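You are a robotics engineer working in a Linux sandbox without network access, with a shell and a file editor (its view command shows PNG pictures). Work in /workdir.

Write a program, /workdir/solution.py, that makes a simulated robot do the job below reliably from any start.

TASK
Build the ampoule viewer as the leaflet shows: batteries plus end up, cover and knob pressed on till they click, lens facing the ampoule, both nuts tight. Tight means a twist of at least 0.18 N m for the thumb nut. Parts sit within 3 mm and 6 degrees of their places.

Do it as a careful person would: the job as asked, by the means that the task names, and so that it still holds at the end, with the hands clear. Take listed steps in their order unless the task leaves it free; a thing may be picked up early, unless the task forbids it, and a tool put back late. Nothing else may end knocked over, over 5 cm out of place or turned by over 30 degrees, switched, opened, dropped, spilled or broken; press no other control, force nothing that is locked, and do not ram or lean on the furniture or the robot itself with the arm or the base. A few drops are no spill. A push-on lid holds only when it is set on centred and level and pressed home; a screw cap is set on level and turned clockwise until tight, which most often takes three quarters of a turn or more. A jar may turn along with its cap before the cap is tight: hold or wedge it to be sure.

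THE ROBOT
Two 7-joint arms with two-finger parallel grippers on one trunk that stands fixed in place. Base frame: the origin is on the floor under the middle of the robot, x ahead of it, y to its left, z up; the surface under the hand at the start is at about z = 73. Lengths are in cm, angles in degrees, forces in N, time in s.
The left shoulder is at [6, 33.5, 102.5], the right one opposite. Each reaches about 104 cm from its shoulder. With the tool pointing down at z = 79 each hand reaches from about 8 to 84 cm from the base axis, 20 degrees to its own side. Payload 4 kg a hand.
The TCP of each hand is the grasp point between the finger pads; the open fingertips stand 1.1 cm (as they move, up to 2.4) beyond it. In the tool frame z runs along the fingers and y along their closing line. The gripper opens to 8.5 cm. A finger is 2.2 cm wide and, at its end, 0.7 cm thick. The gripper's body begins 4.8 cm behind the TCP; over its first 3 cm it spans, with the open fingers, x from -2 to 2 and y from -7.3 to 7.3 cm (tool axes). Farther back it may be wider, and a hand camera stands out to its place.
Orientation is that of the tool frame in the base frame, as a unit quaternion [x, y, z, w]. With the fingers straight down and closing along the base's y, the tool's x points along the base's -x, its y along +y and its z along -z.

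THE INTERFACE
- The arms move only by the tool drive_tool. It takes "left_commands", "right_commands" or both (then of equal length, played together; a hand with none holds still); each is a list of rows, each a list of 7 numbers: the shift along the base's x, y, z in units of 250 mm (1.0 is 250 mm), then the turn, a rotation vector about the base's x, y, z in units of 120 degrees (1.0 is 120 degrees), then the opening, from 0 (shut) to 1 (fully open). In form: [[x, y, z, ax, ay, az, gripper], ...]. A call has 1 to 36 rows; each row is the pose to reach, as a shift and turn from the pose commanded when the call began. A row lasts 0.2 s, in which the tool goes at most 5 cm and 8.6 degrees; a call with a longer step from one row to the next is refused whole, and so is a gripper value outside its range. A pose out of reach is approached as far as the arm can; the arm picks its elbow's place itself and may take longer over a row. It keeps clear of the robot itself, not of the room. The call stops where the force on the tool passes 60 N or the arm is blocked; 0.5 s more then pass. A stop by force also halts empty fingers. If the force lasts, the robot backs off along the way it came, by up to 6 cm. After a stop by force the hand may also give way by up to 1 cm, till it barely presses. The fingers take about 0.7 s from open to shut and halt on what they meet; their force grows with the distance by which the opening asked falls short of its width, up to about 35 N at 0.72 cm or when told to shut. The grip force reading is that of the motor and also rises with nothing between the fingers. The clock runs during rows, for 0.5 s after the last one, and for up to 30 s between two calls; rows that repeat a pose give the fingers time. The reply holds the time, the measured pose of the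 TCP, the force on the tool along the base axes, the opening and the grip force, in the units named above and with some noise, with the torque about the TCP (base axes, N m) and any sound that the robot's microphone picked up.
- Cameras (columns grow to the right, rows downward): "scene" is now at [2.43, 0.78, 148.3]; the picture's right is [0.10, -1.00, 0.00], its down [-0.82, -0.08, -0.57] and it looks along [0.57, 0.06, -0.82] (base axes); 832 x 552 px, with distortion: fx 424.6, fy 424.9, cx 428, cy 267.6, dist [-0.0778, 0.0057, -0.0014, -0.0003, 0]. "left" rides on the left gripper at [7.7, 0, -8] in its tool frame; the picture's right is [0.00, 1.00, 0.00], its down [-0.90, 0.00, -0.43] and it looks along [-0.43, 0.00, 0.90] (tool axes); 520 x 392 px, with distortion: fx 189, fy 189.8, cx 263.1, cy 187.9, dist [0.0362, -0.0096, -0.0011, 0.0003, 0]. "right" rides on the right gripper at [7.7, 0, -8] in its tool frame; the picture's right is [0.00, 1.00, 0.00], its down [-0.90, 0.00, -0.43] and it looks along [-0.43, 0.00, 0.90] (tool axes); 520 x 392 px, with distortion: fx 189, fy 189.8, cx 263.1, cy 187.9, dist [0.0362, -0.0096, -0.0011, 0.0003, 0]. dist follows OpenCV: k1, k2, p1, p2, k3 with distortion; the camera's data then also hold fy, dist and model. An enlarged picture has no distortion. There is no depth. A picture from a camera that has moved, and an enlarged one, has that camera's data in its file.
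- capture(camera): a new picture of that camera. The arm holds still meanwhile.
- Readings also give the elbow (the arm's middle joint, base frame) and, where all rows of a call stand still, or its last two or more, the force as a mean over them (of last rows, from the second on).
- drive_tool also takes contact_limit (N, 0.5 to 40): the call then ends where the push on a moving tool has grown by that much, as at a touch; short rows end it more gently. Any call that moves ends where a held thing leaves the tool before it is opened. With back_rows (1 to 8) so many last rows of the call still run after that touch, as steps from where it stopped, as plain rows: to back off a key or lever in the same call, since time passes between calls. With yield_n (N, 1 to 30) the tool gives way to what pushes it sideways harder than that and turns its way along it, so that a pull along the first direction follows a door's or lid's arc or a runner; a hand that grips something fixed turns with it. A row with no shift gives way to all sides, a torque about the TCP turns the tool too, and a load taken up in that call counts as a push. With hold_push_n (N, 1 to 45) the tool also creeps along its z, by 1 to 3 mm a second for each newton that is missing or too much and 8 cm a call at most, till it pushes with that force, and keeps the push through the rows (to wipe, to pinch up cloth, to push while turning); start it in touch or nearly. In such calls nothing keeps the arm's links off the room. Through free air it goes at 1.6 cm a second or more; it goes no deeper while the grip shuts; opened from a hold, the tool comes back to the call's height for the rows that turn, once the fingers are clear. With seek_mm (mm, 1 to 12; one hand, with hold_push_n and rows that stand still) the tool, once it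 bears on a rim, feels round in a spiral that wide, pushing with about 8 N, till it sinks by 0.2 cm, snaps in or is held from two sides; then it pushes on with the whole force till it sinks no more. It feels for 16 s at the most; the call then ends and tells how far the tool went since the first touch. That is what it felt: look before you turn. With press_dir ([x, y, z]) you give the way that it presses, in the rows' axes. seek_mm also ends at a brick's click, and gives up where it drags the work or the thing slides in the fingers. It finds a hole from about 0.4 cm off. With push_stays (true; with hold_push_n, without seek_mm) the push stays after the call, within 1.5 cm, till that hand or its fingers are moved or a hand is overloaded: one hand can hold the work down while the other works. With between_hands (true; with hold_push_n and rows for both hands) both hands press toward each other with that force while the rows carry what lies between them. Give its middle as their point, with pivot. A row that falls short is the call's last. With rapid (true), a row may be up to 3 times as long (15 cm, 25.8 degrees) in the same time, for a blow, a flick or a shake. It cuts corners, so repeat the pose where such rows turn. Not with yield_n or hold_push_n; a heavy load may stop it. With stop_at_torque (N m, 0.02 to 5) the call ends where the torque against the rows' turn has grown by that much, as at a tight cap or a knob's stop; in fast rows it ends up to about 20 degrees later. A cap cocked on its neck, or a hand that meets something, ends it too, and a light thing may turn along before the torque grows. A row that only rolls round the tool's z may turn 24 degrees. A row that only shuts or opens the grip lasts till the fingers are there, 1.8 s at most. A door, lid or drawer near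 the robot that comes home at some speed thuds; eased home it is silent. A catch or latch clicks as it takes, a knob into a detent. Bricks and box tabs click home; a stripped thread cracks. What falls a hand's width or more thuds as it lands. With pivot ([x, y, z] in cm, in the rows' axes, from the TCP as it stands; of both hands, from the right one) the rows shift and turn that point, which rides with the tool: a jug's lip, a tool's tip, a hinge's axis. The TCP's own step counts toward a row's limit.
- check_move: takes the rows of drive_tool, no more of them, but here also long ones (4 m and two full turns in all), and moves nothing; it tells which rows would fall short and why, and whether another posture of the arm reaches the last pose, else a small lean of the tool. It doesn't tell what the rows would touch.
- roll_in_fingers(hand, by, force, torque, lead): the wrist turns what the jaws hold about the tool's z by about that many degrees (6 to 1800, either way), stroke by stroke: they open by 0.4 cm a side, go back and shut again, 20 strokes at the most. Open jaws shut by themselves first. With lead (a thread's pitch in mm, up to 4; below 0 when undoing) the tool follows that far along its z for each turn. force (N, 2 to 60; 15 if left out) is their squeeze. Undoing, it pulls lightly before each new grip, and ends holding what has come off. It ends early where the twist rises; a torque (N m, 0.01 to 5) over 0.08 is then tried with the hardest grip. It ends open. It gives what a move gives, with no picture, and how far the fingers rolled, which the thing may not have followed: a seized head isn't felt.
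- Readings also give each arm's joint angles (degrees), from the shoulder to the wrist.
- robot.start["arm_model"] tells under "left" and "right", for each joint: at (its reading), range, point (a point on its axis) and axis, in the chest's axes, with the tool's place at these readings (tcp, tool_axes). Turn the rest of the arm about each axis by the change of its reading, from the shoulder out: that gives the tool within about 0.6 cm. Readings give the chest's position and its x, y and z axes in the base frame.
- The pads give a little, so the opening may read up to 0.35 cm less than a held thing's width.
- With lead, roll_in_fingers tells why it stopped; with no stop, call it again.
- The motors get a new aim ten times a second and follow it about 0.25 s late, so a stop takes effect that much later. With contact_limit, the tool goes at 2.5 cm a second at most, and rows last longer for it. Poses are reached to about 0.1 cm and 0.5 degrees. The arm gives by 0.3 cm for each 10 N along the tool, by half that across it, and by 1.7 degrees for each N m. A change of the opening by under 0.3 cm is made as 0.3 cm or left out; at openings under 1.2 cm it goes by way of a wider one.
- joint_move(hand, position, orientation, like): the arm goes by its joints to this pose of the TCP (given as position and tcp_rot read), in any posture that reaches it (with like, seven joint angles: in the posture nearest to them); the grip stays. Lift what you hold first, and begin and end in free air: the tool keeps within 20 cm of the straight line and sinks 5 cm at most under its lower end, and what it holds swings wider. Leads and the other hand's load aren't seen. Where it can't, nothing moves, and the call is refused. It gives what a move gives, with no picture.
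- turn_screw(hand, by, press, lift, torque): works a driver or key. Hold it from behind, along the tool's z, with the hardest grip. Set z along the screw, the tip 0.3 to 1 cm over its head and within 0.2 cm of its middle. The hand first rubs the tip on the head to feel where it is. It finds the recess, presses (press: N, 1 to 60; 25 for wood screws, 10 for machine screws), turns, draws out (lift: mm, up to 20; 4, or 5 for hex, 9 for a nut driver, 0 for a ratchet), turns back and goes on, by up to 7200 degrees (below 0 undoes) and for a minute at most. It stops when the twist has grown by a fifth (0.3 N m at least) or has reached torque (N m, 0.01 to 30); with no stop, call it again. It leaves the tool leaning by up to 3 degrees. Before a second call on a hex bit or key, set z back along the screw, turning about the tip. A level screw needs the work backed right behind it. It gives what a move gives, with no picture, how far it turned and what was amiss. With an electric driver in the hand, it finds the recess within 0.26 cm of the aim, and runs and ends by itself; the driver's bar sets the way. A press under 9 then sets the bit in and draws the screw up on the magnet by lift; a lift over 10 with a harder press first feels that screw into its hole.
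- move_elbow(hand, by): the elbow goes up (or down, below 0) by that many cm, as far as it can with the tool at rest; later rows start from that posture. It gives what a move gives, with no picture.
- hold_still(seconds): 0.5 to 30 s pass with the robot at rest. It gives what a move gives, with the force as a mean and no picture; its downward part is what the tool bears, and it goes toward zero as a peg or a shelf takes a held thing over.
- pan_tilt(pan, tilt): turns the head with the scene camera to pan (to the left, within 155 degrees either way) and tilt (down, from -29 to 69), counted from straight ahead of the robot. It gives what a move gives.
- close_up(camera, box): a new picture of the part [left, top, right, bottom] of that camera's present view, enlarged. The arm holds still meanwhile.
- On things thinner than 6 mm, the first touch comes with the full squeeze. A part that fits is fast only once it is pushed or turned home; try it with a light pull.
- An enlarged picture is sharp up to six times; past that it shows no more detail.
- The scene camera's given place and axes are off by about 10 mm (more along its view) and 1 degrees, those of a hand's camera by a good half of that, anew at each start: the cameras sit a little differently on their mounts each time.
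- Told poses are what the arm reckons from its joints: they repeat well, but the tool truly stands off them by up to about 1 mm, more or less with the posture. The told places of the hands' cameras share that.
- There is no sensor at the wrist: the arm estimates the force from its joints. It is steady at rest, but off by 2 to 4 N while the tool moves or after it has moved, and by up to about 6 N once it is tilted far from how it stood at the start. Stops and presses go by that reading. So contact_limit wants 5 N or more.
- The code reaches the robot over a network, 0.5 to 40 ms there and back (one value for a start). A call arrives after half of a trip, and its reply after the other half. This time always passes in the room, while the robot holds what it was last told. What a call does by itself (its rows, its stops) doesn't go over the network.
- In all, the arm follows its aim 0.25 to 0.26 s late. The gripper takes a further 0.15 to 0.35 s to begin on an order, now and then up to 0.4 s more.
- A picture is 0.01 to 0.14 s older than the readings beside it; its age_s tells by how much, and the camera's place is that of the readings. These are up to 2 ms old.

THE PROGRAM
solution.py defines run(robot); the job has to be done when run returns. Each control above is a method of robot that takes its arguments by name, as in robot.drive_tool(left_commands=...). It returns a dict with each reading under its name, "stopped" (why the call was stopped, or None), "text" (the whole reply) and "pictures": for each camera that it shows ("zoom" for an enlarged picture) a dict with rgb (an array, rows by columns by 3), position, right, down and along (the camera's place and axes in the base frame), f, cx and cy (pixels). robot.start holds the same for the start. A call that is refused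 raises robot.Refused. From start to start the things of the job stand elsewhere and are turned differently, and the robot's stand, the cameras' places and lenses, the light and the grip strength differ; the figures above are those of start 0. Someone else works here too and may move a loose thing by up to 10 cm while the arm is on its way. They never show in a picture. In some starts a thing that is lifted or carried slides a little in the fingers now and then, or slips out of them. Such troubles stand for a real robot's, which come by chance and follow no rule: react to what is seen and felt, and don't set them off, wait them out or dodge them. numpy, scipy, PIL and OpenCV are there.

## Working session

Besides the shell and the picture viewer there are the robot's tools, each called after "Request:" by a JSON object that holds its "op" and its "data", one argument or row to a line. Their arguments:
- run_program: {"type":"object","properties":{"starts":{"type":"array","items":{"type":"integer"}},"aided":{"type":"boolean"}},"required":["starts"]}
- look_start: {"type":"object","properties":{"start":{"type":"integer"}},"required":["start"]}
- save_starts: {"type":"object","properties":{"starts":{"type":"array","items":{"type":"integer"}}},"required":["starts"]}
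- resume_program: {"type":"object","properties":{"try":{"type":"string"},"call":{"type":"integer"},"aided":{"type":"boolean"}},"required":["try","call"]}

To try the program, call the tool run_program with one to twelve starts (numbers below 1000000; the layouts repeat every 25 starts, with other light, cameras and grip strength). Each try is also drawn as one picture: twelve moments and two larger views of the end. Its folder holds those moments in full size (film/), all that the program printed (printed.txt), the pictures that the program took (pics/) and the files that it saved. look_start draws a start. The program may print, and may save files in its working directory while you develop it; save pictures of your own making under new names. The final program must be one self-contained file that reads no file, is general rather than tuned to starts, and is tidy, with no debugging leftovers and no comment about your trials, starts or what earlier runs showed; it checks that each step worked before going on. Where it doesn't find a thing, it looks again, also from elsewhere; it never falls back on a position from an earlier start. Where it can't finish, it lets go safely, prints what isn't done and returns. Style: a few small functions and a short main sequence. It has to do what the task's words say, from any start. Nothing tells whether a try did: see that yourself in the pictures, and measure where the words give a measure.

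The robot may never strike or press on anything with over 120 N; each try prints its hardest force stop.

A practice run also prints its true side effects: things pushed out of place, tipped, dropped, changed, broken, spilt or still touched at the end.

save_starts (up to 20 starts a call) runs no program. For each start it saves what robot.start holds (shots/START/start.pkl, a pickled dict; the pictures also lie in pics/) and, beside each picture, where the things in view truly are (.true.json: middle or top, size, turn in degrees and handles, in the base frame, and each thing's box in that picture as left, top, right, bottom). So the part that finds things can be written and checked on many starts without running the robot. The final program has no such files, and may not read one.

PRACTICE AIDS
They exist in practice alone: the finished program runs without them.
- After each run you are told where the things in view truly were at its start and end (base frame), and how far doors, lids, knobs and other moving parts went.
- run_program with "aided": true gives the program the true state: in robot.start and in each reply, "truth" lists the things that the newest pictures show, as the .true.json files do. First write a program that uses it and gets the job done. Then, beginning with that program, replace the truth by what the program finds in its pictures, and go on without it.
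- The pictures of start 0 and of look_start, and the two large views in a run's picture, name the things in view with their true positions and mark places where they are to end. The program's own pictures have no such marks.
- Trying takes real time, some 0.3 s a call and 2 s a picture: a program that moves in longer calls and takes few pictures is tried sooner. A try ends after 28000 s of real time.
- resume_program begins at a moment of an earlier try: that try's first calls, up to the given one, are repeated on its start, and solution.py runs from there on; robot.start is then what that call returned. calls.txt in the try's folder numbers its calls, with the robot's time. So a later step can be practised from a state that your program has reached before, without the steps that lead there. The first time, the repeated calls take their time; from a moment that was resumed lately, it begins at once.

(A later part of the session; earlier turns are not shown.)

```bash
cd /workdir && cat src/d_arm.py src/e_bench.py
```

```text
# ---------------------------------------------------------------- the arms

FULL_OPENING = 8.5
WRIST = 31.0        # from the wrist's middle to the TCP
REACH = 71.8        # from the shoulder to the wrist's middle, the elbow still a little bent
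TRAVEL = PLATE + ROD_TOP + 3.0      # whatever travels stays above this height
TURNING = 70.0      # the hand turns no farther ahead than this
RESTING = [-65, 15, -10, 90, 5, 75, 125]      # joint angles
MOUNT = frame(7.7, 0, -8, pitch=-25.5) @ frame(yaw=90)


class Trouble(Exception):
    """A step did not work as it should."""


class Slip(Trouble):
    """A thing has left the fingers and is not in its place."""

    def __init__(self, thing):
        super().__init__(f'the {thing.name} was dropped')
        self.name = thing.name


def tool(x, y, z, yaw=0.0, lean=0.0):
    """The frame of a tool that points down, its tip leaning away from its camera by `lean`."""
    return frame(x, y, z, yaw, 180 - lean)


def tip_length(opening):
    return np.sqrt(5.7 ** 2 - (opening / 2 - 0.5) ** 2) - 3.25


def hand_shape(opening, camera=True):
    tip, inner = tip_length(opening), opening / 2
    shape = [box(3.8, 8.4, -10, -4.8), rod(7.6, -32, -10), box(3, 3.8, -11.8, -7.8, x=-3.8)]
    for side in (1, -1):
        shape += [box(2.2, 0.7, tip - 3.8, tip, y=side * (inner + 0.35)),
                  box(1.5, 0.7, tip - 3.8, tip - 0.6, y=side * (inner + 1.0)),
                  box(3.9, 3.1, -6, tip - 3.6, y=side * (inner + 1.55)),
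                  box(3.0, 3.0, -9, tip - 5.6 + opening / 8, y=side * (4.7 + opening / 7))]
    return shape + camera * [box(6, 2.8, -12, -7.8, x=6.8), box(5, 9, -16.5, -13.3, x=5.4)]


@lru_cache
def hand_points(opening):
    return np.vstack([skin(piece, 0.7 + 0.04 * piece.half.max()) for piece in hand_shape(opening)])


def clearances(points, obstacles):
    """From some points to each obstacle near them."""
    low, high = points.min(0) - 2, points.max(0) + 2
    near = [(piece, corners([piece])) for piece in obstacles]
    return np.array([distance(piece, points[points[:, 2] < c[:, 2].max() + 2]).min(initial=9) for piece, c in near
                     if (c.max(0) > low).all() and (c.min(0) < high).all()] + [9])


def zoom(robot, camera, pose, lens, points):
    """An enlarged picture of the part of a camera's view that holds the points."""
    p = apply(inv(pose), points)
    p = p[:, :2] / np.maximum(p[:, 2:], 1)
    square = np.minimum((p ** 2).sum(1, keepdims=True), 3)
    pixels = p * (1 + lens['dist'][0] * square + lens['dist'][1] * square ** 2) * lens['f'] + [lens['cx'], lens['cy']]
    size = np.array(lens['rgb'].shape[1::-1])
    low, high = np.clip(pixels.min(0), 0, size), np.clip(pixels.max(0), 0, size)
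    half = size / 2 * np.clip(((high - low) / size).max(), 1 / 6, 0.9)
    middle = np.clip((low + high) / 2, half, size - half)
    return robot.close_up(camera=camera, box=[int(v) for v in (*(middle - half), *(middle + half))])['pictures']['zoom']


class Arm:
    def __init__(self, robot, name):
        self.robot, self.name = robot, name
        self.side = 1 if name == 'left' else -1
        self.shoulder = np.array([6, 33.5 * self.side, 102.5])
        self.lens = robot.start['pictures'][name]
        self.table = table_colour(self.lens)
        self.fix, self.bias, self.base = np.eye(4), np.zeros(3), None
        self.asked = FULL_OPENING
        self.thing, self.held, self.width, self.clicked = None, None, 0.0, False
        self.read(robot.start)

    def read(self, reply):
        self.reply = reply
        self.pose = frame(*(reply[self.name + '_position'] + self.bias))
        self.pose[:3, :3] = Rotation.from_quat(reply[self.name + '_tcp_rot']).as_matrix()
        self.opening = reply[self.name + '_width']
        self.clicked |= any(sound in reply.get('text', '').partition('heard:')[2] for sound in ('snap', 'click'))
        return reply

    def carry(self, thing, held):
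        """Note a thing in the hand, and its frame in the tool's."""
        self.thing, self.held = thing, held

    @property
    def load(self):
        return placed(self.thing.kind.shape, self.held) if self.thing else []

    def look(self, points):
        """An enlarged view of the points. The camera's told frame also refines the tool's."""
        picture = zoom(self.robot, self.name, self.pose @ MOUNT @ self.fix, self.lens, points)
        view = View(picture, self.fix, self.table, near=True)
        self.pose = view.told @ inv(MOUNT)
        self.bias = self.pose[:3, 3] - self.reply[self.name + '_position']
        view.blockers = placed(hand_shape(self.opening, camera=False), self.pose)
        return view

    def to_wrist(self, T):
        return T[:3, 3] - WRIST * T[:3, 2] - self.shoulder

    def twist(self, T):
        """How far the tool is turned from the arm's own bearing, counted away from the last joint's nearer stop."""
        x, y, _ = self.to_wrist(T)
        return (self.side * (yaw_of(T) - np.degrees(np.arctan2(y, x))) + 10) % 360 - 10

    def reaches(self, T):
        """A tool that leans steeply has to point across the body, clear of the wrist's stretched posture."""
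        return 30 < norm(self.to_wrist(T)) < REACH and 8 < self.twist(T) < 325 and (T[2, 2] < -0.78 or self.side * T[1, 2] < -0.7)

    def leaned(self, T):
        """T, with the tip leaned outward as far as is needed to reach it."""
        x, y, _ = T[:3, 3] - self.shoulder
        T, turn = T.copy(), Rotation.from_rotvec(np.radians(np.array([y, -x, 0]) / np.hypot(x, y))).as_matrix()
        for _ in range(40):
            if norm(self.to_wrist(T)) > REACH:
                T[:3, :3] = turn @ T[:3, :3]
        return T

    def path(self, start, end, pace):
        """Frames on the straight way from start to end, turning the way round that the last joint allows."""
        def untwisted(T):
            x, y, _ = self.to_wrist(T)
            twist = self.twist(T)
            if abs((yaw_of(T) - yaw_of(self.pose) + 180) % 360 - 180) < 5 and norm((T - self.pose)[:2, 3]) < 15:
                twist += 360 * round((170 - self.reply[self.name + '_joint angles'][6] - twist) / 360)
            yaw = self.side * twist + np.degrees(np.arctan2(y, x))
            return yaw, step_of(T @ inv(tool(*T[:3, 3], yaw)))[3:]
        (yaw0, lean0), (yaw1, lean1) = untwisted(start), untwisted(end)
        turn = np.hypot(yaw1 - yaw0, np.degrees(norm(lean1 - lean0)))
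        count = int(max(norm(end[:3, 3] - start[:3, 3]) / pace, turn / min(7.5, 4 * pace))) + 1
        return [frame(*(start + s * (end - start))[:3, 3]) @ nudge(np.r_[0, 0, 0, lean0 + s * (lean1 - lean0)])
                @ tool(0, 0, 0, yaw0 + s * (yaw1 - yaw0)) for s in np.arange(1, count + 1) / count]

    def drive(self, frames, **options):
        turns = [Rotation.from_matrix(T[:3, :3] @ self.pose[:3, :3].T).as_rotvec(degrees=True) for T in frames]
        rows = [[*((T - self.pose)[:3, 3] / 25), *(turn / 120), self.asked / FULL_OPENING] for T, turn in zip(frames, turns)]
        self.read(self.robot.drive_tool(**{self.name + '_commands': np.array(rows).tolist()}, **options))
        if self.thing and self.opening < self.asked + 0.12:
            thing, self.thing = self.thing, None
            raise Slip(thing)
        return self.reply

    def short_of(self, T):
        return norm((T - self.pose)[:3, 3])

    def go(self, *stops, pace=3.5):
        """Through free air, by way of the given frames."""
        frames = [T for a, b in zip((self.pose, *stops), stops) if norm(step_of(inv(a) @ b)) > 0.002
                  for T in self.path(a, b, pace) + [b]]
        while frames:
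            within = [norm(step_of(inv(self.pose) @ T)[3:]) < 2.9 for T in frames[:36]]
            count = (within + [False]).index(False)
            end = frames[count - 1]
            if not self.drive(frames[:count])['stopped'] and self.short_of(end) > 0.8:
                self.drive(self.path(self.pose, end, pace)[:36])
            if self.reply['stopped'] or self.short_of(end) > 0.8:
                raise Trouble(f'the {self.name} arm was held up on its way')
            frames = frames[count:]

    def feel(self, T, limit=8, pace=0.5):
        """Straight toward T until the push has grown by the limit; tells whether it was stopped."""
        return self.drive(self.path(self.pose, T, max(pace, self.short_of(T) / 35))[:36], contact_limit=limit)['stopped']

    def aside(self, T, by):
        """T, shifted along the fingers' closing line to the side that is easier to reach."""
        return min((T @ frame(y=by * side) for side in (1, -1)), key=lambda option: norm(self.to_wrist(option)))

    def above(self, T):
        """T, raised till the hand and its load are at the height for travel."""
        lowest = corners(placed(hand_shape(self.asked) + self.load, T))[:, 2].min()
        return self.leaned(frame(z=max(TRAVEL - lowest, 0)) @ T)

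    def travel(self, T):
        """Up, over and down to T; the turning is done well before the leaflets."""
        ends = [self.above(self.pose), self.above(T)]
        inner = [frame(x=min(TURNING - end[0, 3], 0)) @ end for end in ends]
        self.go(ends[0], *inner, ends[1], T, pace=2 if self.thing else 3.5)

    def park(self):
        """Out of the way and out of the head's view, in a posture that leaves all joints room."""
        spot = tool(26, 70 * self.side, 104, 110 * self.side)
        try:
            if self.short_of(spot) > 2:
                self.travel(spot)
        except Trouble:
            self.drive(self.path(self.pose, frame(z=max(104 - self.pose[2, 3], 1)) @ self.pose, 2))
        if self.short_of(spot) > 2 or np.abs(np.subtract(self.reply[self.name + '_joint angles'], RESTING)).max() > 90:
            self.read(self.robot.joint_move(hand=self.name, position=spot[:3, 3].tolist(), like=RESTING,
                                            orientation=Rotation.from_matrix(spot[:3, :3]).as_quat().tolist()))

    def grip(self, opening):
        self.asked = float(np.clip(opening, 0, FULL_OPENING))
        self.drive([self.pose] * 4)


# ---------------------------------------------------------------- the bench and what is known of it

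# The table top and the three leaflets that stand on it, seen from under the base.
FURNITURE = [box(200, 200, -1, 0), *[turned(box(1, width, 0, 26, x=23.4, y=y), pitch=15) for y, width in ((0, 48), (62, 40), (-62, 40))]]


class Bench:
    def __init__(self, robot):
        self.robot, self.arms = robot, [Arm(robot, 'left'), Arm(robot, 'right')]
        self.lens, self.fix, self.table = robot.start['pictures']['scene'], np.eye(4), None
        self.base, self.fitted, self.loose, self.disproved, self.racks = None, [], [], [], []
        self.strayed, self.faults, self.stale = set(), [], True

    def obstacles(self, but=None):
        away = [but] + [arm.thing for arm in self.arms]
        return solids(thing for thing in [self.base, *self.fitted, *self.loose] if thing not in away) + self.racks

    def kinds(self, *names):
        return [KINDS[name] for name in names] + [kind for kind in STRAYS if kind.name in self.strayed.intersection(names)]

    def places(self, x, y, radius, gap):
        """Places on the table or the plate, before the leaflets."""
        places = grid(radius, gap) + [x, y, TABLE]
        places[distance(self.base.shape[0], places + [0, 0, 0.8]) < -0.5, 2] = PLATE
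        local = apply(inv(self.base.pose), places)
        return places[(local[:, 0] < 18.5) | (np.abs(local[:, 1]) > 24)]

    def tiles(self):
        """The table round the base, patch by patch: the corners of the room above it, and its places."""
        middles = [self.base.place[:2] + (x, y) for x in (11, -19) for y in (0, -32, 32)]
        return [(corners([box(34, 36, TABLE, TABLE + 8, x=x, y=y)]), self.places(x, y, 17, 0.5)) for x, y in middles]

    def make_way(self, arm=None):
        for other in self.arms:
            if other is not arm:
                other.park()

    def overview(self):
        self.make_way()
        self.lens = self.robot.capture(camera='scene')['pictures']['scene']
        self.table = table_colour(self.lens)
        return View(self.lens, self.fix, self.table)

    def close_view(self, points):
        return View(zoom(self.robot, 'scene', View(self.lens, self.fix).pose, self.lens, points), self.fix, self.table)

    def find_base(self):
        view = self.overview()
        found = [thing for y in (-15, 20) for thing in search(view, KINDS['base'], grid(18, 0.75) + [58, y, TABLE], most=1)]
        self.base = max(found, key=lambda thing: thing.rating, default=None)
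        LOG('base', [(SHOW(t.pose), round(float(t.rating), 2)) for t in found])  #DBG
        if not found or self.base.rating < 0.4:
            raise Trouble('the base is not to be seen')

    def calibrate(self):
        """Find how each camera sits on its mount, from its views of the base."""
        scene = self.close_view(corners(self.base.shape, 2))
        depths = [frame(*k * (self.base.place - scene.eye)) @ self.base.pose for k in np.linspace(-0.06, 0.045, 8)]
        fits = [fit([scene], BASE, snap(scene, BASE, T, 1.5, (-2, -1, 0, 1, 2), 0.15), [1, 1, 1, 1.5, 1.5, 2], 0.3) for T in depths]
        seen = scene.back @ max(fits, key=lambda T: agreement([scene], placed(BASE, T)))
        LOG('scene fits', [round(float(agreement([scene], placed(BASE, T))), 2) for T in fits])  #DBG
        for arm in self.arms:
            views = []
            self.make_way(arm)
            for yaw, y in ((15, 8), (15, -6), (100, -6), (185, 8)):
                arm.travel(arm.leaned(self.base.pose @ frame(-3, y * arm.side, 21, yaw * arm.side) @ tool(2, 0, 0)))
                views.append(arm.look(corners(self.base.shape[:1], 1.5)))
            arm.fix, arm.base = mount_of(views, self.base.pose)
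            self.base.pose = arm.base
            LOG('calib', arm.name, SHOW(arm.fix), SHOW(arm.base), [round(float(agreement([v], self.base.shape)), 2) for v in views])  #DBG
            if agreement(views, self.base.shape) < 0.5:
                raise Trouble(f'the {arm.name} hand does not see the base clearly')
        scene.mount(inv(scene.told) @ self.base.pose @ inv(seen))
        fit([scene], BASE, self.base.pose, np.zeros(6), 0.1, fix_spreads=[1, 1, 1.5, 1, 1, 1])
        self.fix = inv(scene.told) @ scene.pose
        LOG('scene fix', SHOW(self.fix))  #DBG

    def survey(self):
        """Find the loose things anew from the head; those that it cannot see now are remembered."""
        view, (x, y, _) = self.overview(), self.base.place
        wide = [(view, self.places(x + 5, y + k, 25, 0.75)) for k in (-30, 0, 30)]
        close = [(self.close_view(room), places) for room, places in self.tiles()]
        known, patches = [self.base, *self.fitted], {'bar': wide, 'vial': close + wide}
        found = discover([(kind, *patch) for kind in self.kinds(*KINDS) for patch in patches.get(kind.name, close)], known, self.disproved)
        unseen = [thing for thing in self.loose if not any(map(thing.overlaps, found))]
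        self.loose, self.stale = [], False
        for thing in sorted(found + unseen, key=lambda thing: -thing.rating * (0.6 if thing in unseen else 1)):
            if sum(other.name == thing.name for other in known + self.loose) < thing.kind.count:
                self.loose.append(thing)
        LOG('survey', '; '.join('%s%s %.1f,%.1f,%.1f %d r%d' % (t.name, '?' * (t in unseen) + '_' * bool(t.kind.righted), *t.place, yaw_of(t.pose), 100 * t.rating) for t in self.loose))  #DBG

    def sweep(self, name):
        """Look for a thing with the hands' cameras, from two sides, beginning where it was last missed."""
        missed = [self.base, *(thing for thing in self.disproved if thing.name == name)][-1]
        for room, places in sorted(self.tiles(), key=lambda tile: norm(tile[0].mean(0) - missed.place)):
            x, y, _ = room.mean(0)
            arm = self.arms[int(y < 0)]
            self.make_way(arm)
            for yaw in (35, 200):
                arm.travel(arm.leaned(tool(min(x, TURNING), y, 103, yaw * arm.side) @ frame(x=6)))
                view = arm.look(room)
                found = discover([(kind, view, places) for kind in self.kinds(name)], [self.base, *self.fitted, *self.loose], self.disproved)
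                LOG('sweep', name, x, y, [(SHOW(t.pose), round(float(t.rating), 2)) for t in found])  #DBG
                self.loose += [thing for thing in found if thing.rating > CLEAR]
                if self.named(name):
                    return

    def named(self, name):
        return [thing for thing in self.loose if thing.name == name]

    def find(self, name):
        if not self.named(name):
            self.strayed.add(name)
            self.survey()
        if not self.named(name):
            self.sweep(name)
        if not self.named(name):
            self.disproved = []
            raise Trouble(f'no {name} is to be seen')
        return self.named(name)

    def disprove(self, thing):
        self.loose.remove(thing)
        self.disproved.append(thing)


def mount_of(views, base):
    """The correction of a hand camera's mount and the base's frame, from views of the base from several sides."""
    base = frame(*base[:2, 3], PLATE, yaw_of(base))
    seen = [view.back @ fit([view], BASE, snap(view, BASE, base, 4, (-3, -1, 1, 3)), [1, 1, 0.7, 1, 1, 2], 0.8) for view in views]

    def misses(x):
        each = [step_of(inv(base @ frame(*x[6:8], 0, x[8])) @ view.told @ nudge(x[:6]) @ T) for view, T in zip(views, seen)]
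        return np.r_[np.ravel(np.array(each) * [1, 1, 1, 15, 15, 15]), x[:6] * [0.05, 0.05, 0.05, 3, 3, 3]]

    x = least_squares(misses, np.zeros(9), loss='soft_l1', f_scale=0.1).x
    for view in views:
        view.mount(nudge(x[:6]))
    base = fit(views, BASE, base @ frame(*x[6:8], 0, x[8]), [1, 1, 0.02, 0.1, 0.1, 2], 0.3, fix_spreads=[0.5] * 3 + [0.6] * 3)
    return inv(views[0].told) @ views[0].pose, base
```

```bash
cd /workdir && cat src/f_plan.py src/g_job.py
```

```text
# ---------------------------------------------------------------- choosing a hold

# The tool's turn about the part; the width between the pads; the pads' height on it; how far the tips go past that.
GRIPS = {
    'post': [(0, 1.98, 9.9, 1.3), (90, 2.38, 9.9, 1.3)],
    'black panel': [(0, 0.3, 9.4, 1.3)],
    'white panel': [(0, 0.3, 9.4, 1.3)],
    'battery': [(0, 2.58, 4.2, 0.6)],
    'cover': [(0, 4.18, 1.7, 1.0)],
    'knob': [(0, 2.16, 1.2, 0.6)],
    'cup': [(0, 3.18, 1.9, 0.9)],
    'stalk': [(0, 1.2, 3.0, 0.9)],
    'ampoule': [(0, 1.6, 3.1, 0.8)],
    'lens': [(0, 1.0, 5.6, 1.0), (90, 4.95, 4.02, 0.9)],
    'bar': [(0, 5.0, 0.95, 0.65), (180, 5.0, 0.95, 0.65)],
    'nut': [(0, 2.52, 0.95, 0.6)],
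}
HOVER = 6.0     # above the grip, where the hand looks at a part before it takes it
PLAY = 1.5      # how much wider than a part the fingers open
LEANS = (0, 10, -10, 20, -20, 30)
STEEP = (-55, -65)      # the leans from which a quarter turn sets a fallen part up

Hold = namedtuple('Hold', 'cost thing arm grasp width pick put')


def grasps(kind, leans):
    for yaw, width, height, depth in GRIPS[kind.name]:
        for lean in leans:
            back = tip_length(width) - depth + 1.1 * np.tan(np.radians(abs(lean)))
            yield abs(lean) / 8, width, frame(z=height) @ tool(0, 0, 0, yaw, lean) @ frame(z=-back)


def fallen_grasps(kind, leans):
    """Across a fallen part's middle, the fingers' lowest corner clear of the ground both now and once it is set up."""
    piece = bulk(kind.shape)
    width = np.ptp(corners([piece])[:, 1])
    corner = frame(max(corners(kind.shape)[:, 0].min() + 1.45, 0), 0, max(piece.at[2, 3] - 1.1, 0.2))
    for yaw, lean in [(yaw, lean) for yaw in ((0,) if leans is STEEP else (0, 180)) for lean in leans]:
        yield abs(lean) / 8, width, corner @ tool(0, 0, 0, yaw, lean) @ frame(-1.1 * np.sign(lean), 0, -tip_length(width))


def stance(arm, poses, grasp, opening, rise, obstacles):
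    """The cost and the part's frame for the best of some poses in which an arm can hold a part."""
    best = np.inf, None
    for pose in poses:
        T, high = pose @ grasp, frame(z=rise) @ pose @ grasp
        if arm.reaches(T) and arm.reaches(high):
            gaps = clearances(apply(T, hand_points(opening)), obstacles)
            unseen = hidden(obstacles, (high @ MOUNT)[:3, 3], pose[:3, 3] + grid(0.6, 0.6) + [0, 0, rise / 2], 0).mean()
            cost = 2 * (np.maximum(1.5 - gaps, 0) ** 2).sum() + 3 * unseen + abs(arm.twist(T) - 100) / 300
            if gaps.min() > 0.12 and cost < best[0]:
                best = cost, pose
    return best


def plan(bench, thing, goals, rise, leans):
    """The best hold by which an arm can take a thing and lower it, from a height, to one of some goals."""
    obstacles = bench.obstacles(but=thing) + placed(FURNITURE, bench.base.pose @ frame(z=TABLE - PLATE))
    best = Hold(np.inf, *[None] * 6)
    for cost, width, grasp in (fallen_grasps if thing.kind.righted else grasps)(thing.kind, leans):
        for arm in bench.arms:
            if cost < best.cost:
                taking, pick = stance(arm, alike(thing.kind, thing.pose), grasp, width + PLAY, HOVER, obstacles + thing.stand)
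                if cost + taking < best.cost:
                    putting, put = stance(arm, goals, grasp, width + 1, rise, obstacles)
                    best = min(best, Hold(cost + taking + putting, thing, arm, grasp, width, pick, put), key=lambda hold: hold.cost)
    return best if best.arm else None


def free_spots(bench, thing):
    """Places on the bare table before the base that have room round them, the best first."""
    view, middle = bench.overview(), bench.base.place - [22, 0, PLATE - TABLE]
    spots = grid(10, 2) * [1, 2.5, 1] + middle
    empty = colour_score(view, grid(3, 1), np.full(49, 'table'), spots)
    room = np.min([distance(piece, spots + [0, 0, 1]) for piece in bench.obstacles(but=thing)], 0) - thing.kind.shape[0].half[:2].max()
    merit = np.minimum(room, 7) * empty - 0.08 * norm(spots - middle)
    return [spots[k] for k in np.argsort(-merit)[:12] if room[k] > 1]


def plan_righting(bench, thing, spot):
    return plan(bench, thing, [frame(*spot, turn) @ thing.kind.righted[1] for turn in range(0, 360, 15)], 4.5, STEEP)


def plan_aside(bench, thing, yaw=0):
    """A hold that brings a thing to a free spot. A fallen one is tipped back there, or else first laid crosswise."""
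    for spot in free_spots(bench, thing):
        if not thing.kind.righted:
            hold = plan(bench, thing, alike(thing.kind, frame(*spot, yaw)), 4.5, LEANS)
        elif not (hold := plan_righting(bench, thing, spot)):
            crosswise = [frame(*spot, turn) for turn in (90, -90) if plan_righting(bench, Thing(thing.kind, frame(*spot, turn)), spot)]
            hold = plan(bench, thing, [T for pose in crosswise for T in alike(thing.kind, pose)], 4.5, LEANS)
        if hold:
            return hold
    return None


# ---------------------------------------------------------------- taking a part

HIGH = 10.0     # above this height the hand has room to look from the side


def settle(view, thing, others):
    """Fit a thing closely to a hand's view, leaning as its stand allows, and rate it."""
    kind, start, options = thing.kind, frame(*thing.place, yaw_of(thing.pose)), []
    for lean in {0, kind.sway, -kind.sway}:
        thing.pose = fit([view], kind.shape, start @ frame(roll=lean), [0.2, 0.2, 0.03, kind.sway, 0, 3 * bool(kind.period)], 0.3,
                         others + placed(kind.stand, start), prior=start)
        options.append((rate(view, thing, others), thing.pose))
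    thing.rating, thing.pose = max(options, key=lambda option: option[0])
    return thing


def inspect(bench, arm, thing):
    """Find a thing again from close by, and measure it."""
    others, places = bench.obstacles(but=thing), bench.places(*thing.place[:2], 2.5, 0.2)
    view = arm.look(corners(placed(thing.kind.shape, thing.pose), 2))
    found = [option for kind in bench.kinds(thing.name) for option in search(view, kind, places, others, 3, 0.15)]
    options = [settle(view, option, others) for option in (Thing(thing.kind, thing.pose), *found)]
    best = max(options, key=lambda option: option.rating + 0.03 * (option is options[0]))
    LOG('inspect', thing.name, SHOW(thing.pose), '->', SHOW(best.pose), best.rating, '[' + ' '.join('%d:%.2f' % ([k is o.kind for k in bench.kinds(thing.name) + [o.kind]].index(True), o.rating) for o in options) + ']')  #DBG
    KEEP(view, best.shape, 'inspect ' + thing.name)  #DBG
    if best.rating < PLAIN:
        bench.disprove(thing)
        raise Trouble(f'the {thing.name} is not where it was seen')
    thing.kind, thing.pose, thing.rating = best.kind, best.pose, best.rating


def approach(bench, hold):
    """Bring the hand over a thing and look; the hold as it fits what is seen, or none if the thing rests otherwise."""
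    arm, thing, kind = hold.arm, hold.thing, hold.thing.kind
    LOG('plan', thing.name + '_' * bool(kind.righted), arm.name, 'cost', hold.cost, 'w', hold.width, SHOW(hold.pick @ hold.grasp), SHOW(hold.put @ hold.grasp))  #DBG
    bench.make_way(arm)
    arm.asked = min(hold.width + PLAY, FULL_OPENING)
    arm.travel(arm.aside(frame(z=HOVER) @ hold.pick @ hold.grasp, 4 * (corners(thing.shape)[:, 2].max() > TABLE + HIGH)))
    inspect(bench, arm, thing)
    pick = min(alike(thing.kind, thing.pose, 1), key=lambda T: norm(step_of(inv(T) @ hold.pick)[3:]))
    change = step_of(inv(hold.pick) @ pick)
    return hold._replace(pick=pick) if thing.kind is kind and norm(change[:3]) < 0.9 and norm(change[3:]) < 0.35 else None


def measure_hold(bench, arm, jarred=False, standing=False):
    """See where the held part sits between the pads: it may have slid down, or turned where it met something."""
    level = frame(*arm.pose[:3, 3], yaw_of(arm.pose))
    shape, others = placed(arm.load, inv(level) @ arm.pose), bench.obstacles()
    seen, _ = outline(placed(shape, level), (arm.pose @ MOUNT)[:3, 3], 0.5, placed(hand_shape(arm.opening, False), arm.pose))
    view = arm.look(np.vstack([seen - [0.8, 0.8, 2], seen + 0.8]))
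    level = frame(*arm.pose[:3, 3], yaw_of(arm.pose))
    slides = [level @ frame(z=-0.08 * k) for k in ([0] if standing else range(-8, 32))]
    scores = [match(view, placed(shape, T), others) + 0.05 * np.allclose(T, level) for T in slides]
    size = np.ptp(corners(shape), axis=0).max()
    spreads = ([0.1, 0.03, 0.02, 0.5, 0.2, 0.5] if standing else
               [0.08, 0.03, 0.15, 0.5, size / 3, 0.5] if jarred else [0.03, 0.03, 0.06, 0.5, 0.2, 0.5])
    starts, pads = [slides[np.argmax(scores)]], frame(z=1 - tip_length(arm.opening))
    if jarred and not arm.thing.kind.period and size > 3.5:
        starts += [level @ pads @ frame(pitch=pitch) @ inv(pads) for pitch in range(-24, 25, 6)]
    T = max((fit([view], shape, start, spreads, 0.6 if jarred else 0.25, others) for start in starts),
            key=lambda T: match(view, placed(shape, T), others))
    LOG('hold', arm.thing.name, 'J' * jarred + 'S' * standing, SHOW(inv(level) @ T), round(max(scores), 2), round(match(view, placed(shape, T), others), 2), 'SLID' * int(abs((T - level)[2, 3]) > 0.15))  #DBG
    KEEP(view, placed(shape, T), 'hold ' + arm.thing.name)  #DBG
    arm.carry(arm.thing, inv(arm.pose) @ T @ inv(level) @ arm.pose @ arm.held)


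def seize(bench, hold):
    """Lower the open fingers round a thing and shut them on it."""
    arm, thing, T = hold.arm, hold.thing, hold.pick @ hold.grasp
    arm.width = hold.width
    arm.go(frame(z=HOVER - 1) @ T, frame(z=3.5) @ T)
    arm.feel(T)
    if arm.short_of(T) < 0.35:
        arm.grip(max(hold.width - (0.4 if thing.name == 'ampoule' else 0.9), 0))
    LOG('gripped', thing.name, round(arm.opening - hold.width, 2), arm.reply[arm.name + '_finger_force'], SHOW(inv(arm.pose) @ T))  #DBG
    if abs(arm.opening - hold.width) > min(0.3, hold.width / 2):
        if thing.rating < CLEAR or thing.kind.righted:
            bench.disprove(thing)
        raise Trouble(f'the fingers did not get round the {thing.name}')
    arm.carry(thing, nudge(step_of(inv(arm.pose) @ T) * [1, 0, 1, 0, 1, 0]) @ inv(hold.grasp))


def take(bench, hold):
    arm, thing = hold.arm, hold.thing
    seize(bench, hold)
    bench.racks += thing.stand
    measure_hold(bench, arm, standing=True)
    thing.pose = arm.pose @ arm.held
    arm.go(frame(z=3) @ arm.pose, pace=1)


def release(arm):
    arm.thing = None
    arm.grip(max(arm.opening, arm.width) + 1)
    arm.go(frame(z=4.5) @ arm.pose, pace=1.5)


# ---------------------------------------------------------------- setting it down

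SEATED = 0.22       # a part that rests higher than this has not gone home

# Where a part is tried next if it does not go in as aimed.
PROBES = [frame(x, y, 0, yaw) for x, y, yaw in (
    (0, 0, 0), (0, 0, 0), (0, 0.1, 0), (0, -0.1, 0), (0.1, 0, 0), (-0.1, 0, 0), (0, 0, 0.8), (0, 0, -0.8),
    (0.15, 0.15, 0), (-0.15, -0.15, 0), (0.15, -0.15, 0), (-0.15, 0.15, 0))]


def sight(bench, arm, step, goal):
    """From above the goal on the base: the frame of the seat as the hand's camera sees it."""
    seat, high = arm.base @ goal, goal[2, 3] + step.entry > HIGH
    arm.travel(arm.aside(frame(z=step.entry + (3 if high else 4.5)) @ seat @ inv(arm.held), 4.5 * high))
    measure_hold(bench, arm)
    sites = apply(inv(goal), [goal[:3, 3] + [0, y, step.entry] for y in step.sites])
    built = placed([piece for thing in [bench.base, *bench.fitted] for piece in thing.shape], inv(bench.base.pose @ goal))
    near = sorted(built, key=lambda piece: norm(piece.at[:3, 3] - sites).min())
    hosts = [piece._replace(drawn=piece.drawn and distance(piece, sites).min() < 2.5) for piece in near]
    views = [arm.look(apply(seat, site + grid(2.5, 5))) for site in sites]
    seen = fit(views, hosts, seat, [0.15, 0.15, 0.03, 0.03, 0.03, 0.3], 0.3, placed(arm.load, arm.pose))
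    LOG('seat', step.name, SHOW(inv(seat) @ seen), [round(float(agreement([v], placed(hosts, seen), placed(arm.load, arm.pose))), 2) for v in views])  #DBG
    for k, v in enumerate(views): KEEP(v, placed(hosts + [p._replace(drawn=False) for p in placed(arm.load, inv(seen) @ arm.pose)], seen), f'seat {step.name}', k)  #DBG
    return seen


def lower(bench, arm, seat, entry):
    """Let the held part down, slowly where it may touch; tells whether it came to rest on its seat, else lifts it again."""
    def gap():
        return (arm.pose @ arm.held - seat)[2, 3]

    # A panel is seen edge-on, so that a slide in the fingers does not show.
    slack = 2.5 if 'panel' in arm.thing.name and entry > HIGH else SEATED
    arm.go(frame(z=entry + 2.2) @ seat @ inv(arm.held), pace=0.7)
    if not any(arm.feel(frame(z=entry + height) @ seat @ inv(arm.held), 8, 0.3) for height in (1.0, 0.35)):
        LOG('  aim error', SHOW(inv(seat) @ arm.pose @ arm.held))  #DBG
        for level, pace in ((entry - 0.6, 0.15), (1.0, 0.5), (-0.7, 0.15)):
            if level < gap() and arm.feel(frame(z=level - gap()) @ arm.pose, 8, pace):
                break
    if gap() > slack:
        LOG('  stuck at', SHOW(inv(seat) @ arm.pose @ arm.held))  #DBG
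        measure_hold(bench, arm, jarred=True)
    if SEATED < gap() < 0.7 * entry:
        arm.feel(frame(z=-0.7 - gap()) @ arm.pose, 12, 0.15)
    LOG('stopped', arm.thing.name, SHOW(inv(seat) @ arm.pose @ arm.held))  #DBG
    if gap() < slack:
        return True
    arm.go(frame(z=entry + 2.2 - gap()) @ arm.pose, pace=1)
    return False


def set_down(bench, arm, pose):
    """Let the held thing go at a pose on the table or in its rack."""
    thing, entry = arm.thing, 0.5 + 3 * bool(arm.thing.stand)
    arm.travel(frame(z=entry + 3) @ pose @ inv(arm.held))
    for probe in PROBES:
        measure_hold(bench, arm)
        if lower(bench, arm, pose @ probe, entry):
            break
    else:
        arm.feel(frame(z=-entry - 3) @ arm.pose)
    release(arm)
    thing.pose = pose


def set_aside(bench, hold):
    thing = hold.thing
    bench.strayed.add(thing.name)
    thing.kind = next(kind for kind in reversed(bench.kinds(thing.name)) if kind.shape is thing.kind.shape)
    set_down(bench, hold.arm, hold.put)
    if tilt_of(hold.put) > 45:
        thing.kind, thing.pose = thing.kind.righted[0], hold.put @ inv(thing.kind.righted[1])


# ---------------------------------------------------------------- the job

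THREAD = 0.6        # how far a nut runs down its rod
TIGHT = 0.18        # N m


def stands_at(bench, arm, thing, goal):
    """Look whether a part stands at its goal on the base, if need be from a second place."""
    seat, shape = arm.base @ goal, thing.kind.shape
    others = placed(solids([bench.base, *bench.fitted]), arm.base @ inv(bench.base.pose))
    for _ in range(2):
        view = arm.look(corners(placed(shape, seat), 1))
        T = fit([view], shape, seat, [0.08, 0.08, 0.08, 0.5, 0.5, 2 * bool(thing.kind.period)], 0.3, others)
        LOG('SEATED', thing.name, SHOW(inv(seat) @ T), 'rate', match(view, placed(shape, T), others))  #DBG
        KEEP(view, placed(shape, T), 'seated ' + thing.name)  #DBG
        if match(view, placed(shape, T), others) > PLAIN:
            return True
        arm.go(arm.above(frame(z=3) @ arm.pose))
    return False


def insert(bench, hold, step, goal):
    """Bring the held part home. If it slips out and drops into its place, take hold of it there."""
    arm, thing = hold.arm, hold.thing
    try:
        for probe in PROBES:
            seat = sight(bench, arm, step, goal) @ probe
            arm.clicked = False
            if lower(bench, arm, seat, step.entry):
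                return
        raise Trouble(f'the {step.name} does not go home')
    except Slip:
        release(arm)
        if not stands_at(bench, arm, thing, goal):
            raise
        seize(bench, hold._replace(pick=arm.base @ goal))


def press(arm):
    """Push down harder and harder till it clicks."""
    for force in (16, 26, 36):
        if not arm.clicked:
            arm.feel(frame(z=-2.2) @ arm.pose, force, 0.12)
            LOG('pressed', force, arm.clicked, arm.pose[2, 3])  #DBG


def snap_on(arm):
    """Press the held part on, in the grip and failing that with the shut fingertips; tells whether it clicked."""
    top = arm.pose @ arm.held @ frame(z=corners(arm.thing.kind.shape)[:, 2].max())
    press(arm)
    release(arm)
    if not arm.clicked:
        arm.grip(0)
        arm.go(frame(*top[:3, 3] + [0, 0, 0.8] - apply(arm.pose, [0, 0, tip_length(0)])) @ arm.pose, pace=1)
        press(arm)
        arm.go(frame(z=3) @ arm.pose)
    return arm.clicked


def twist(arm, by, force, torque):
    """Roll the held nut clockwise; tells whether the torque was reached."""
    return 'torque' in (arm.read(arm.robot.roll_in_fingers(hand=arm.name, by=by, force=force, torque=torque, lead=1.0))['stopped'] or '')


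def tighten(arm):
    """Run the held nut down its rod; tells whether it then withstands the hardest grip's twist."""
    for _ in range(4):
        any(twist(arm, 1800, 15, 1.55 * TIGHT) for _ in range(4))
        if tight := twist(arm, 90, 60, 1.2 * TIGHT):
            break
    release(arm)
    return tight


# A part's frame on the base; how far above that it is clear of what takes it; where along the rods the two meet;
# how it is made fast.
Step = namedtuple('Step', 'name seat entry sites fasten', defaults=[(0,), None])
STEPS = [
    Step('post', frame(0, -PITCH, -0.4, 90), 13.8),
    Step('post', frame(0, 0, -0.4, 90), 12.7),
    Step('post', frame(0, PITCH, -0.4, 90), 13.8),
    Step('black panel', frame(0, PITCH / 2, 0, 90), 10.8, (-PITCH / 2, PITCH / 2)),
    Step('white panel', frame(0, -PITCH / 2, 0, 90), 10.8, (-PITCH / 2, PITCH / 2)),
    Step('battery', frame(-9, 10.3, 0.2), 3.4),
    Step('battery', frame(-9, 7.3, 0.2), 3.4),
    Step('knob', frame(-9, -9.5, 0.3), 1.0, fasten=snap_on),
    Step('cover', frame(-9, 8.8, 2.95, 90), 2.3, fasten=snap_on),
    Step('stalk', frame(-9.8, 0, 0), 1.15),
    Step('cup', frame(-5.2, 0, 0.04), 0.56),
    Step('ampoule', frame(-5.2, 0, 1.1), 1.7),
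    Step('lens', frame(-9.8, 0, 2.8, 90), 1.2),
    Step('bar', frame(-0.7, 0, 10.8, -90), 2.6, (-PITCH, PITCH)),
    Step('nut', frame(0, PITCH, 13.0), 0.4, fasten=tighten),
    Step('nut', frame(0, -PITCH, 13.0), 0.4, fasten=tighten),
]


def fit_in(bench, hold, step):
    """Bring the held part home, make it fast and see that it stands there."""
    arm, thing, goal = hold.arm, hold.thing, inv(bench.base.pose) @ hold.put
    insert(bench, hold, step, goal)
    if step.fasten is None:
        release(arm)
    elif not step.fasten(arm):
        bench.faults.append(f'the {step.name} is in its place, but may not be fast')
    goal = goal @ frame(z=-THREAD * (step.name == 'nut'))
    if not stands_at(bench, arm, thing, goal):
        raise Slip(thing)
    thing.kind, thing.pose = bare(thing.kind), bench.base.pose @ goal
    bench.loose.remove(thing)
    bench.fitted.append(thing)
    bench.stale = step.name == 'white panel'      # the last of the tall things that may have hidden others


def next_hold(bench, step):
    """The hold for the next move, and whether it is the step itself. Before that come whatever lies on the plate, a part
    that no one hand can bring to its seat as it rests, and its neighbours if no hand gets at it."""
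    seat, leans = bench.base.pose @ step.seat, (0,) if step.name == 'nut' else LEANS
    things = sorted(bench.find(step.name), key=lambda thing: -thing.rating)
    movable = [thing for thing in bench.loose if thing.name in GRIPS and 'panel' not in thing.name and thing.rating > CLEAR]
    for thing in movable:
        if thing.place[2] > PLATE - 0.3 and (hold := plan_aside(bench, thing)):
            return hold, False
    holds = [plan(bench, thing, alike(thing.kind, seat), step.entry + 3, leans) for thing in things if not thing.kind.righted]
    if any(holds):
        return min(filter(None, holds), key=lambda hold: hold.cost + 30 * max(0.55 - hold.thing.rating, 0)), True
    near = sorted((norm(thing.place - things[0].place), k, thing) for k, thing in enumerate(movable) if thing not in things)
    for thing in things * ('panel' not in step.name) + [thing for gap, _, thing in near if gap < 14]:
        if hold := plan_aside(bench, thing, yaw_of(seat)):
            return hold, False
    raise Trouble(f'no hand can take the {step.name}')


def install(bench, step):
    if bench.stale:
        bench.survey()
    for _ in range(10):
        hold, last = next_hold(bench, step)
        if hold := approach(bench, hold):
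            take(bench, hold)
            if last:
                return fit_in(bench, hold, step)
            set_aside(bench, hold)
    raise Trouble(f'the {step.name} does not get to its place')


def let_go(bench):
    """After a mishap: put back what a hand still holds, and take the hands away."""
    bench.stale = True
    for arm in bench.arms:
        arm.short_of(tool(26, 70 * arm.side, 104)) > 5 and bench.robot.capture(camera=arm.name)  #DBG
        with suppress(Trouble, bench.robot.Refused):
            if arm.thing:
                set_down(bench, arm, arm.thing.pose)
        with suppress(Trouble, bench.robot.Refused):
            if arm.thing or arm.asked < arm.opening - 0.12:
                release(arm)
        with suppress(Trouble, bench.robot.Refused):
            arm.park()


def persist(bench, job, *details):
    """Do a job, beginning it anew after a mishap; tells whether it got done."""
    for _ in range(8):
        try:
            job(bench, *details)
            return True
        except (Trouble, bench.robot.Refused) as trouble:
            print(f'Trouble: {trouble}.')
            LOG('TROUBLE', trouble)  #DBG
            if isinstance(trouble, Slip):
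                bench.strayed.add(trouble.name)
            let_go(bench)
    return False


def run(robot):
    bench, steps = Bench(robot), list(STEPS)
    if persist(bench, Bench.find_base) and persist(bench, Bench.calibrate):
        while steps and persist(bench, install, steps[0]):
            steps.pop(0)
    let_go(bench)
    undone = bench.faults + [f'the {step.name} is not fitted' for step in steps]
    print('Not done: ' + '; '.join(undone) + '.' if undone else 'The viewer is built.')
    bench.overview()  #DBG
    bench.close_view(corners(bench.base.shape, 2))  #DBG
```

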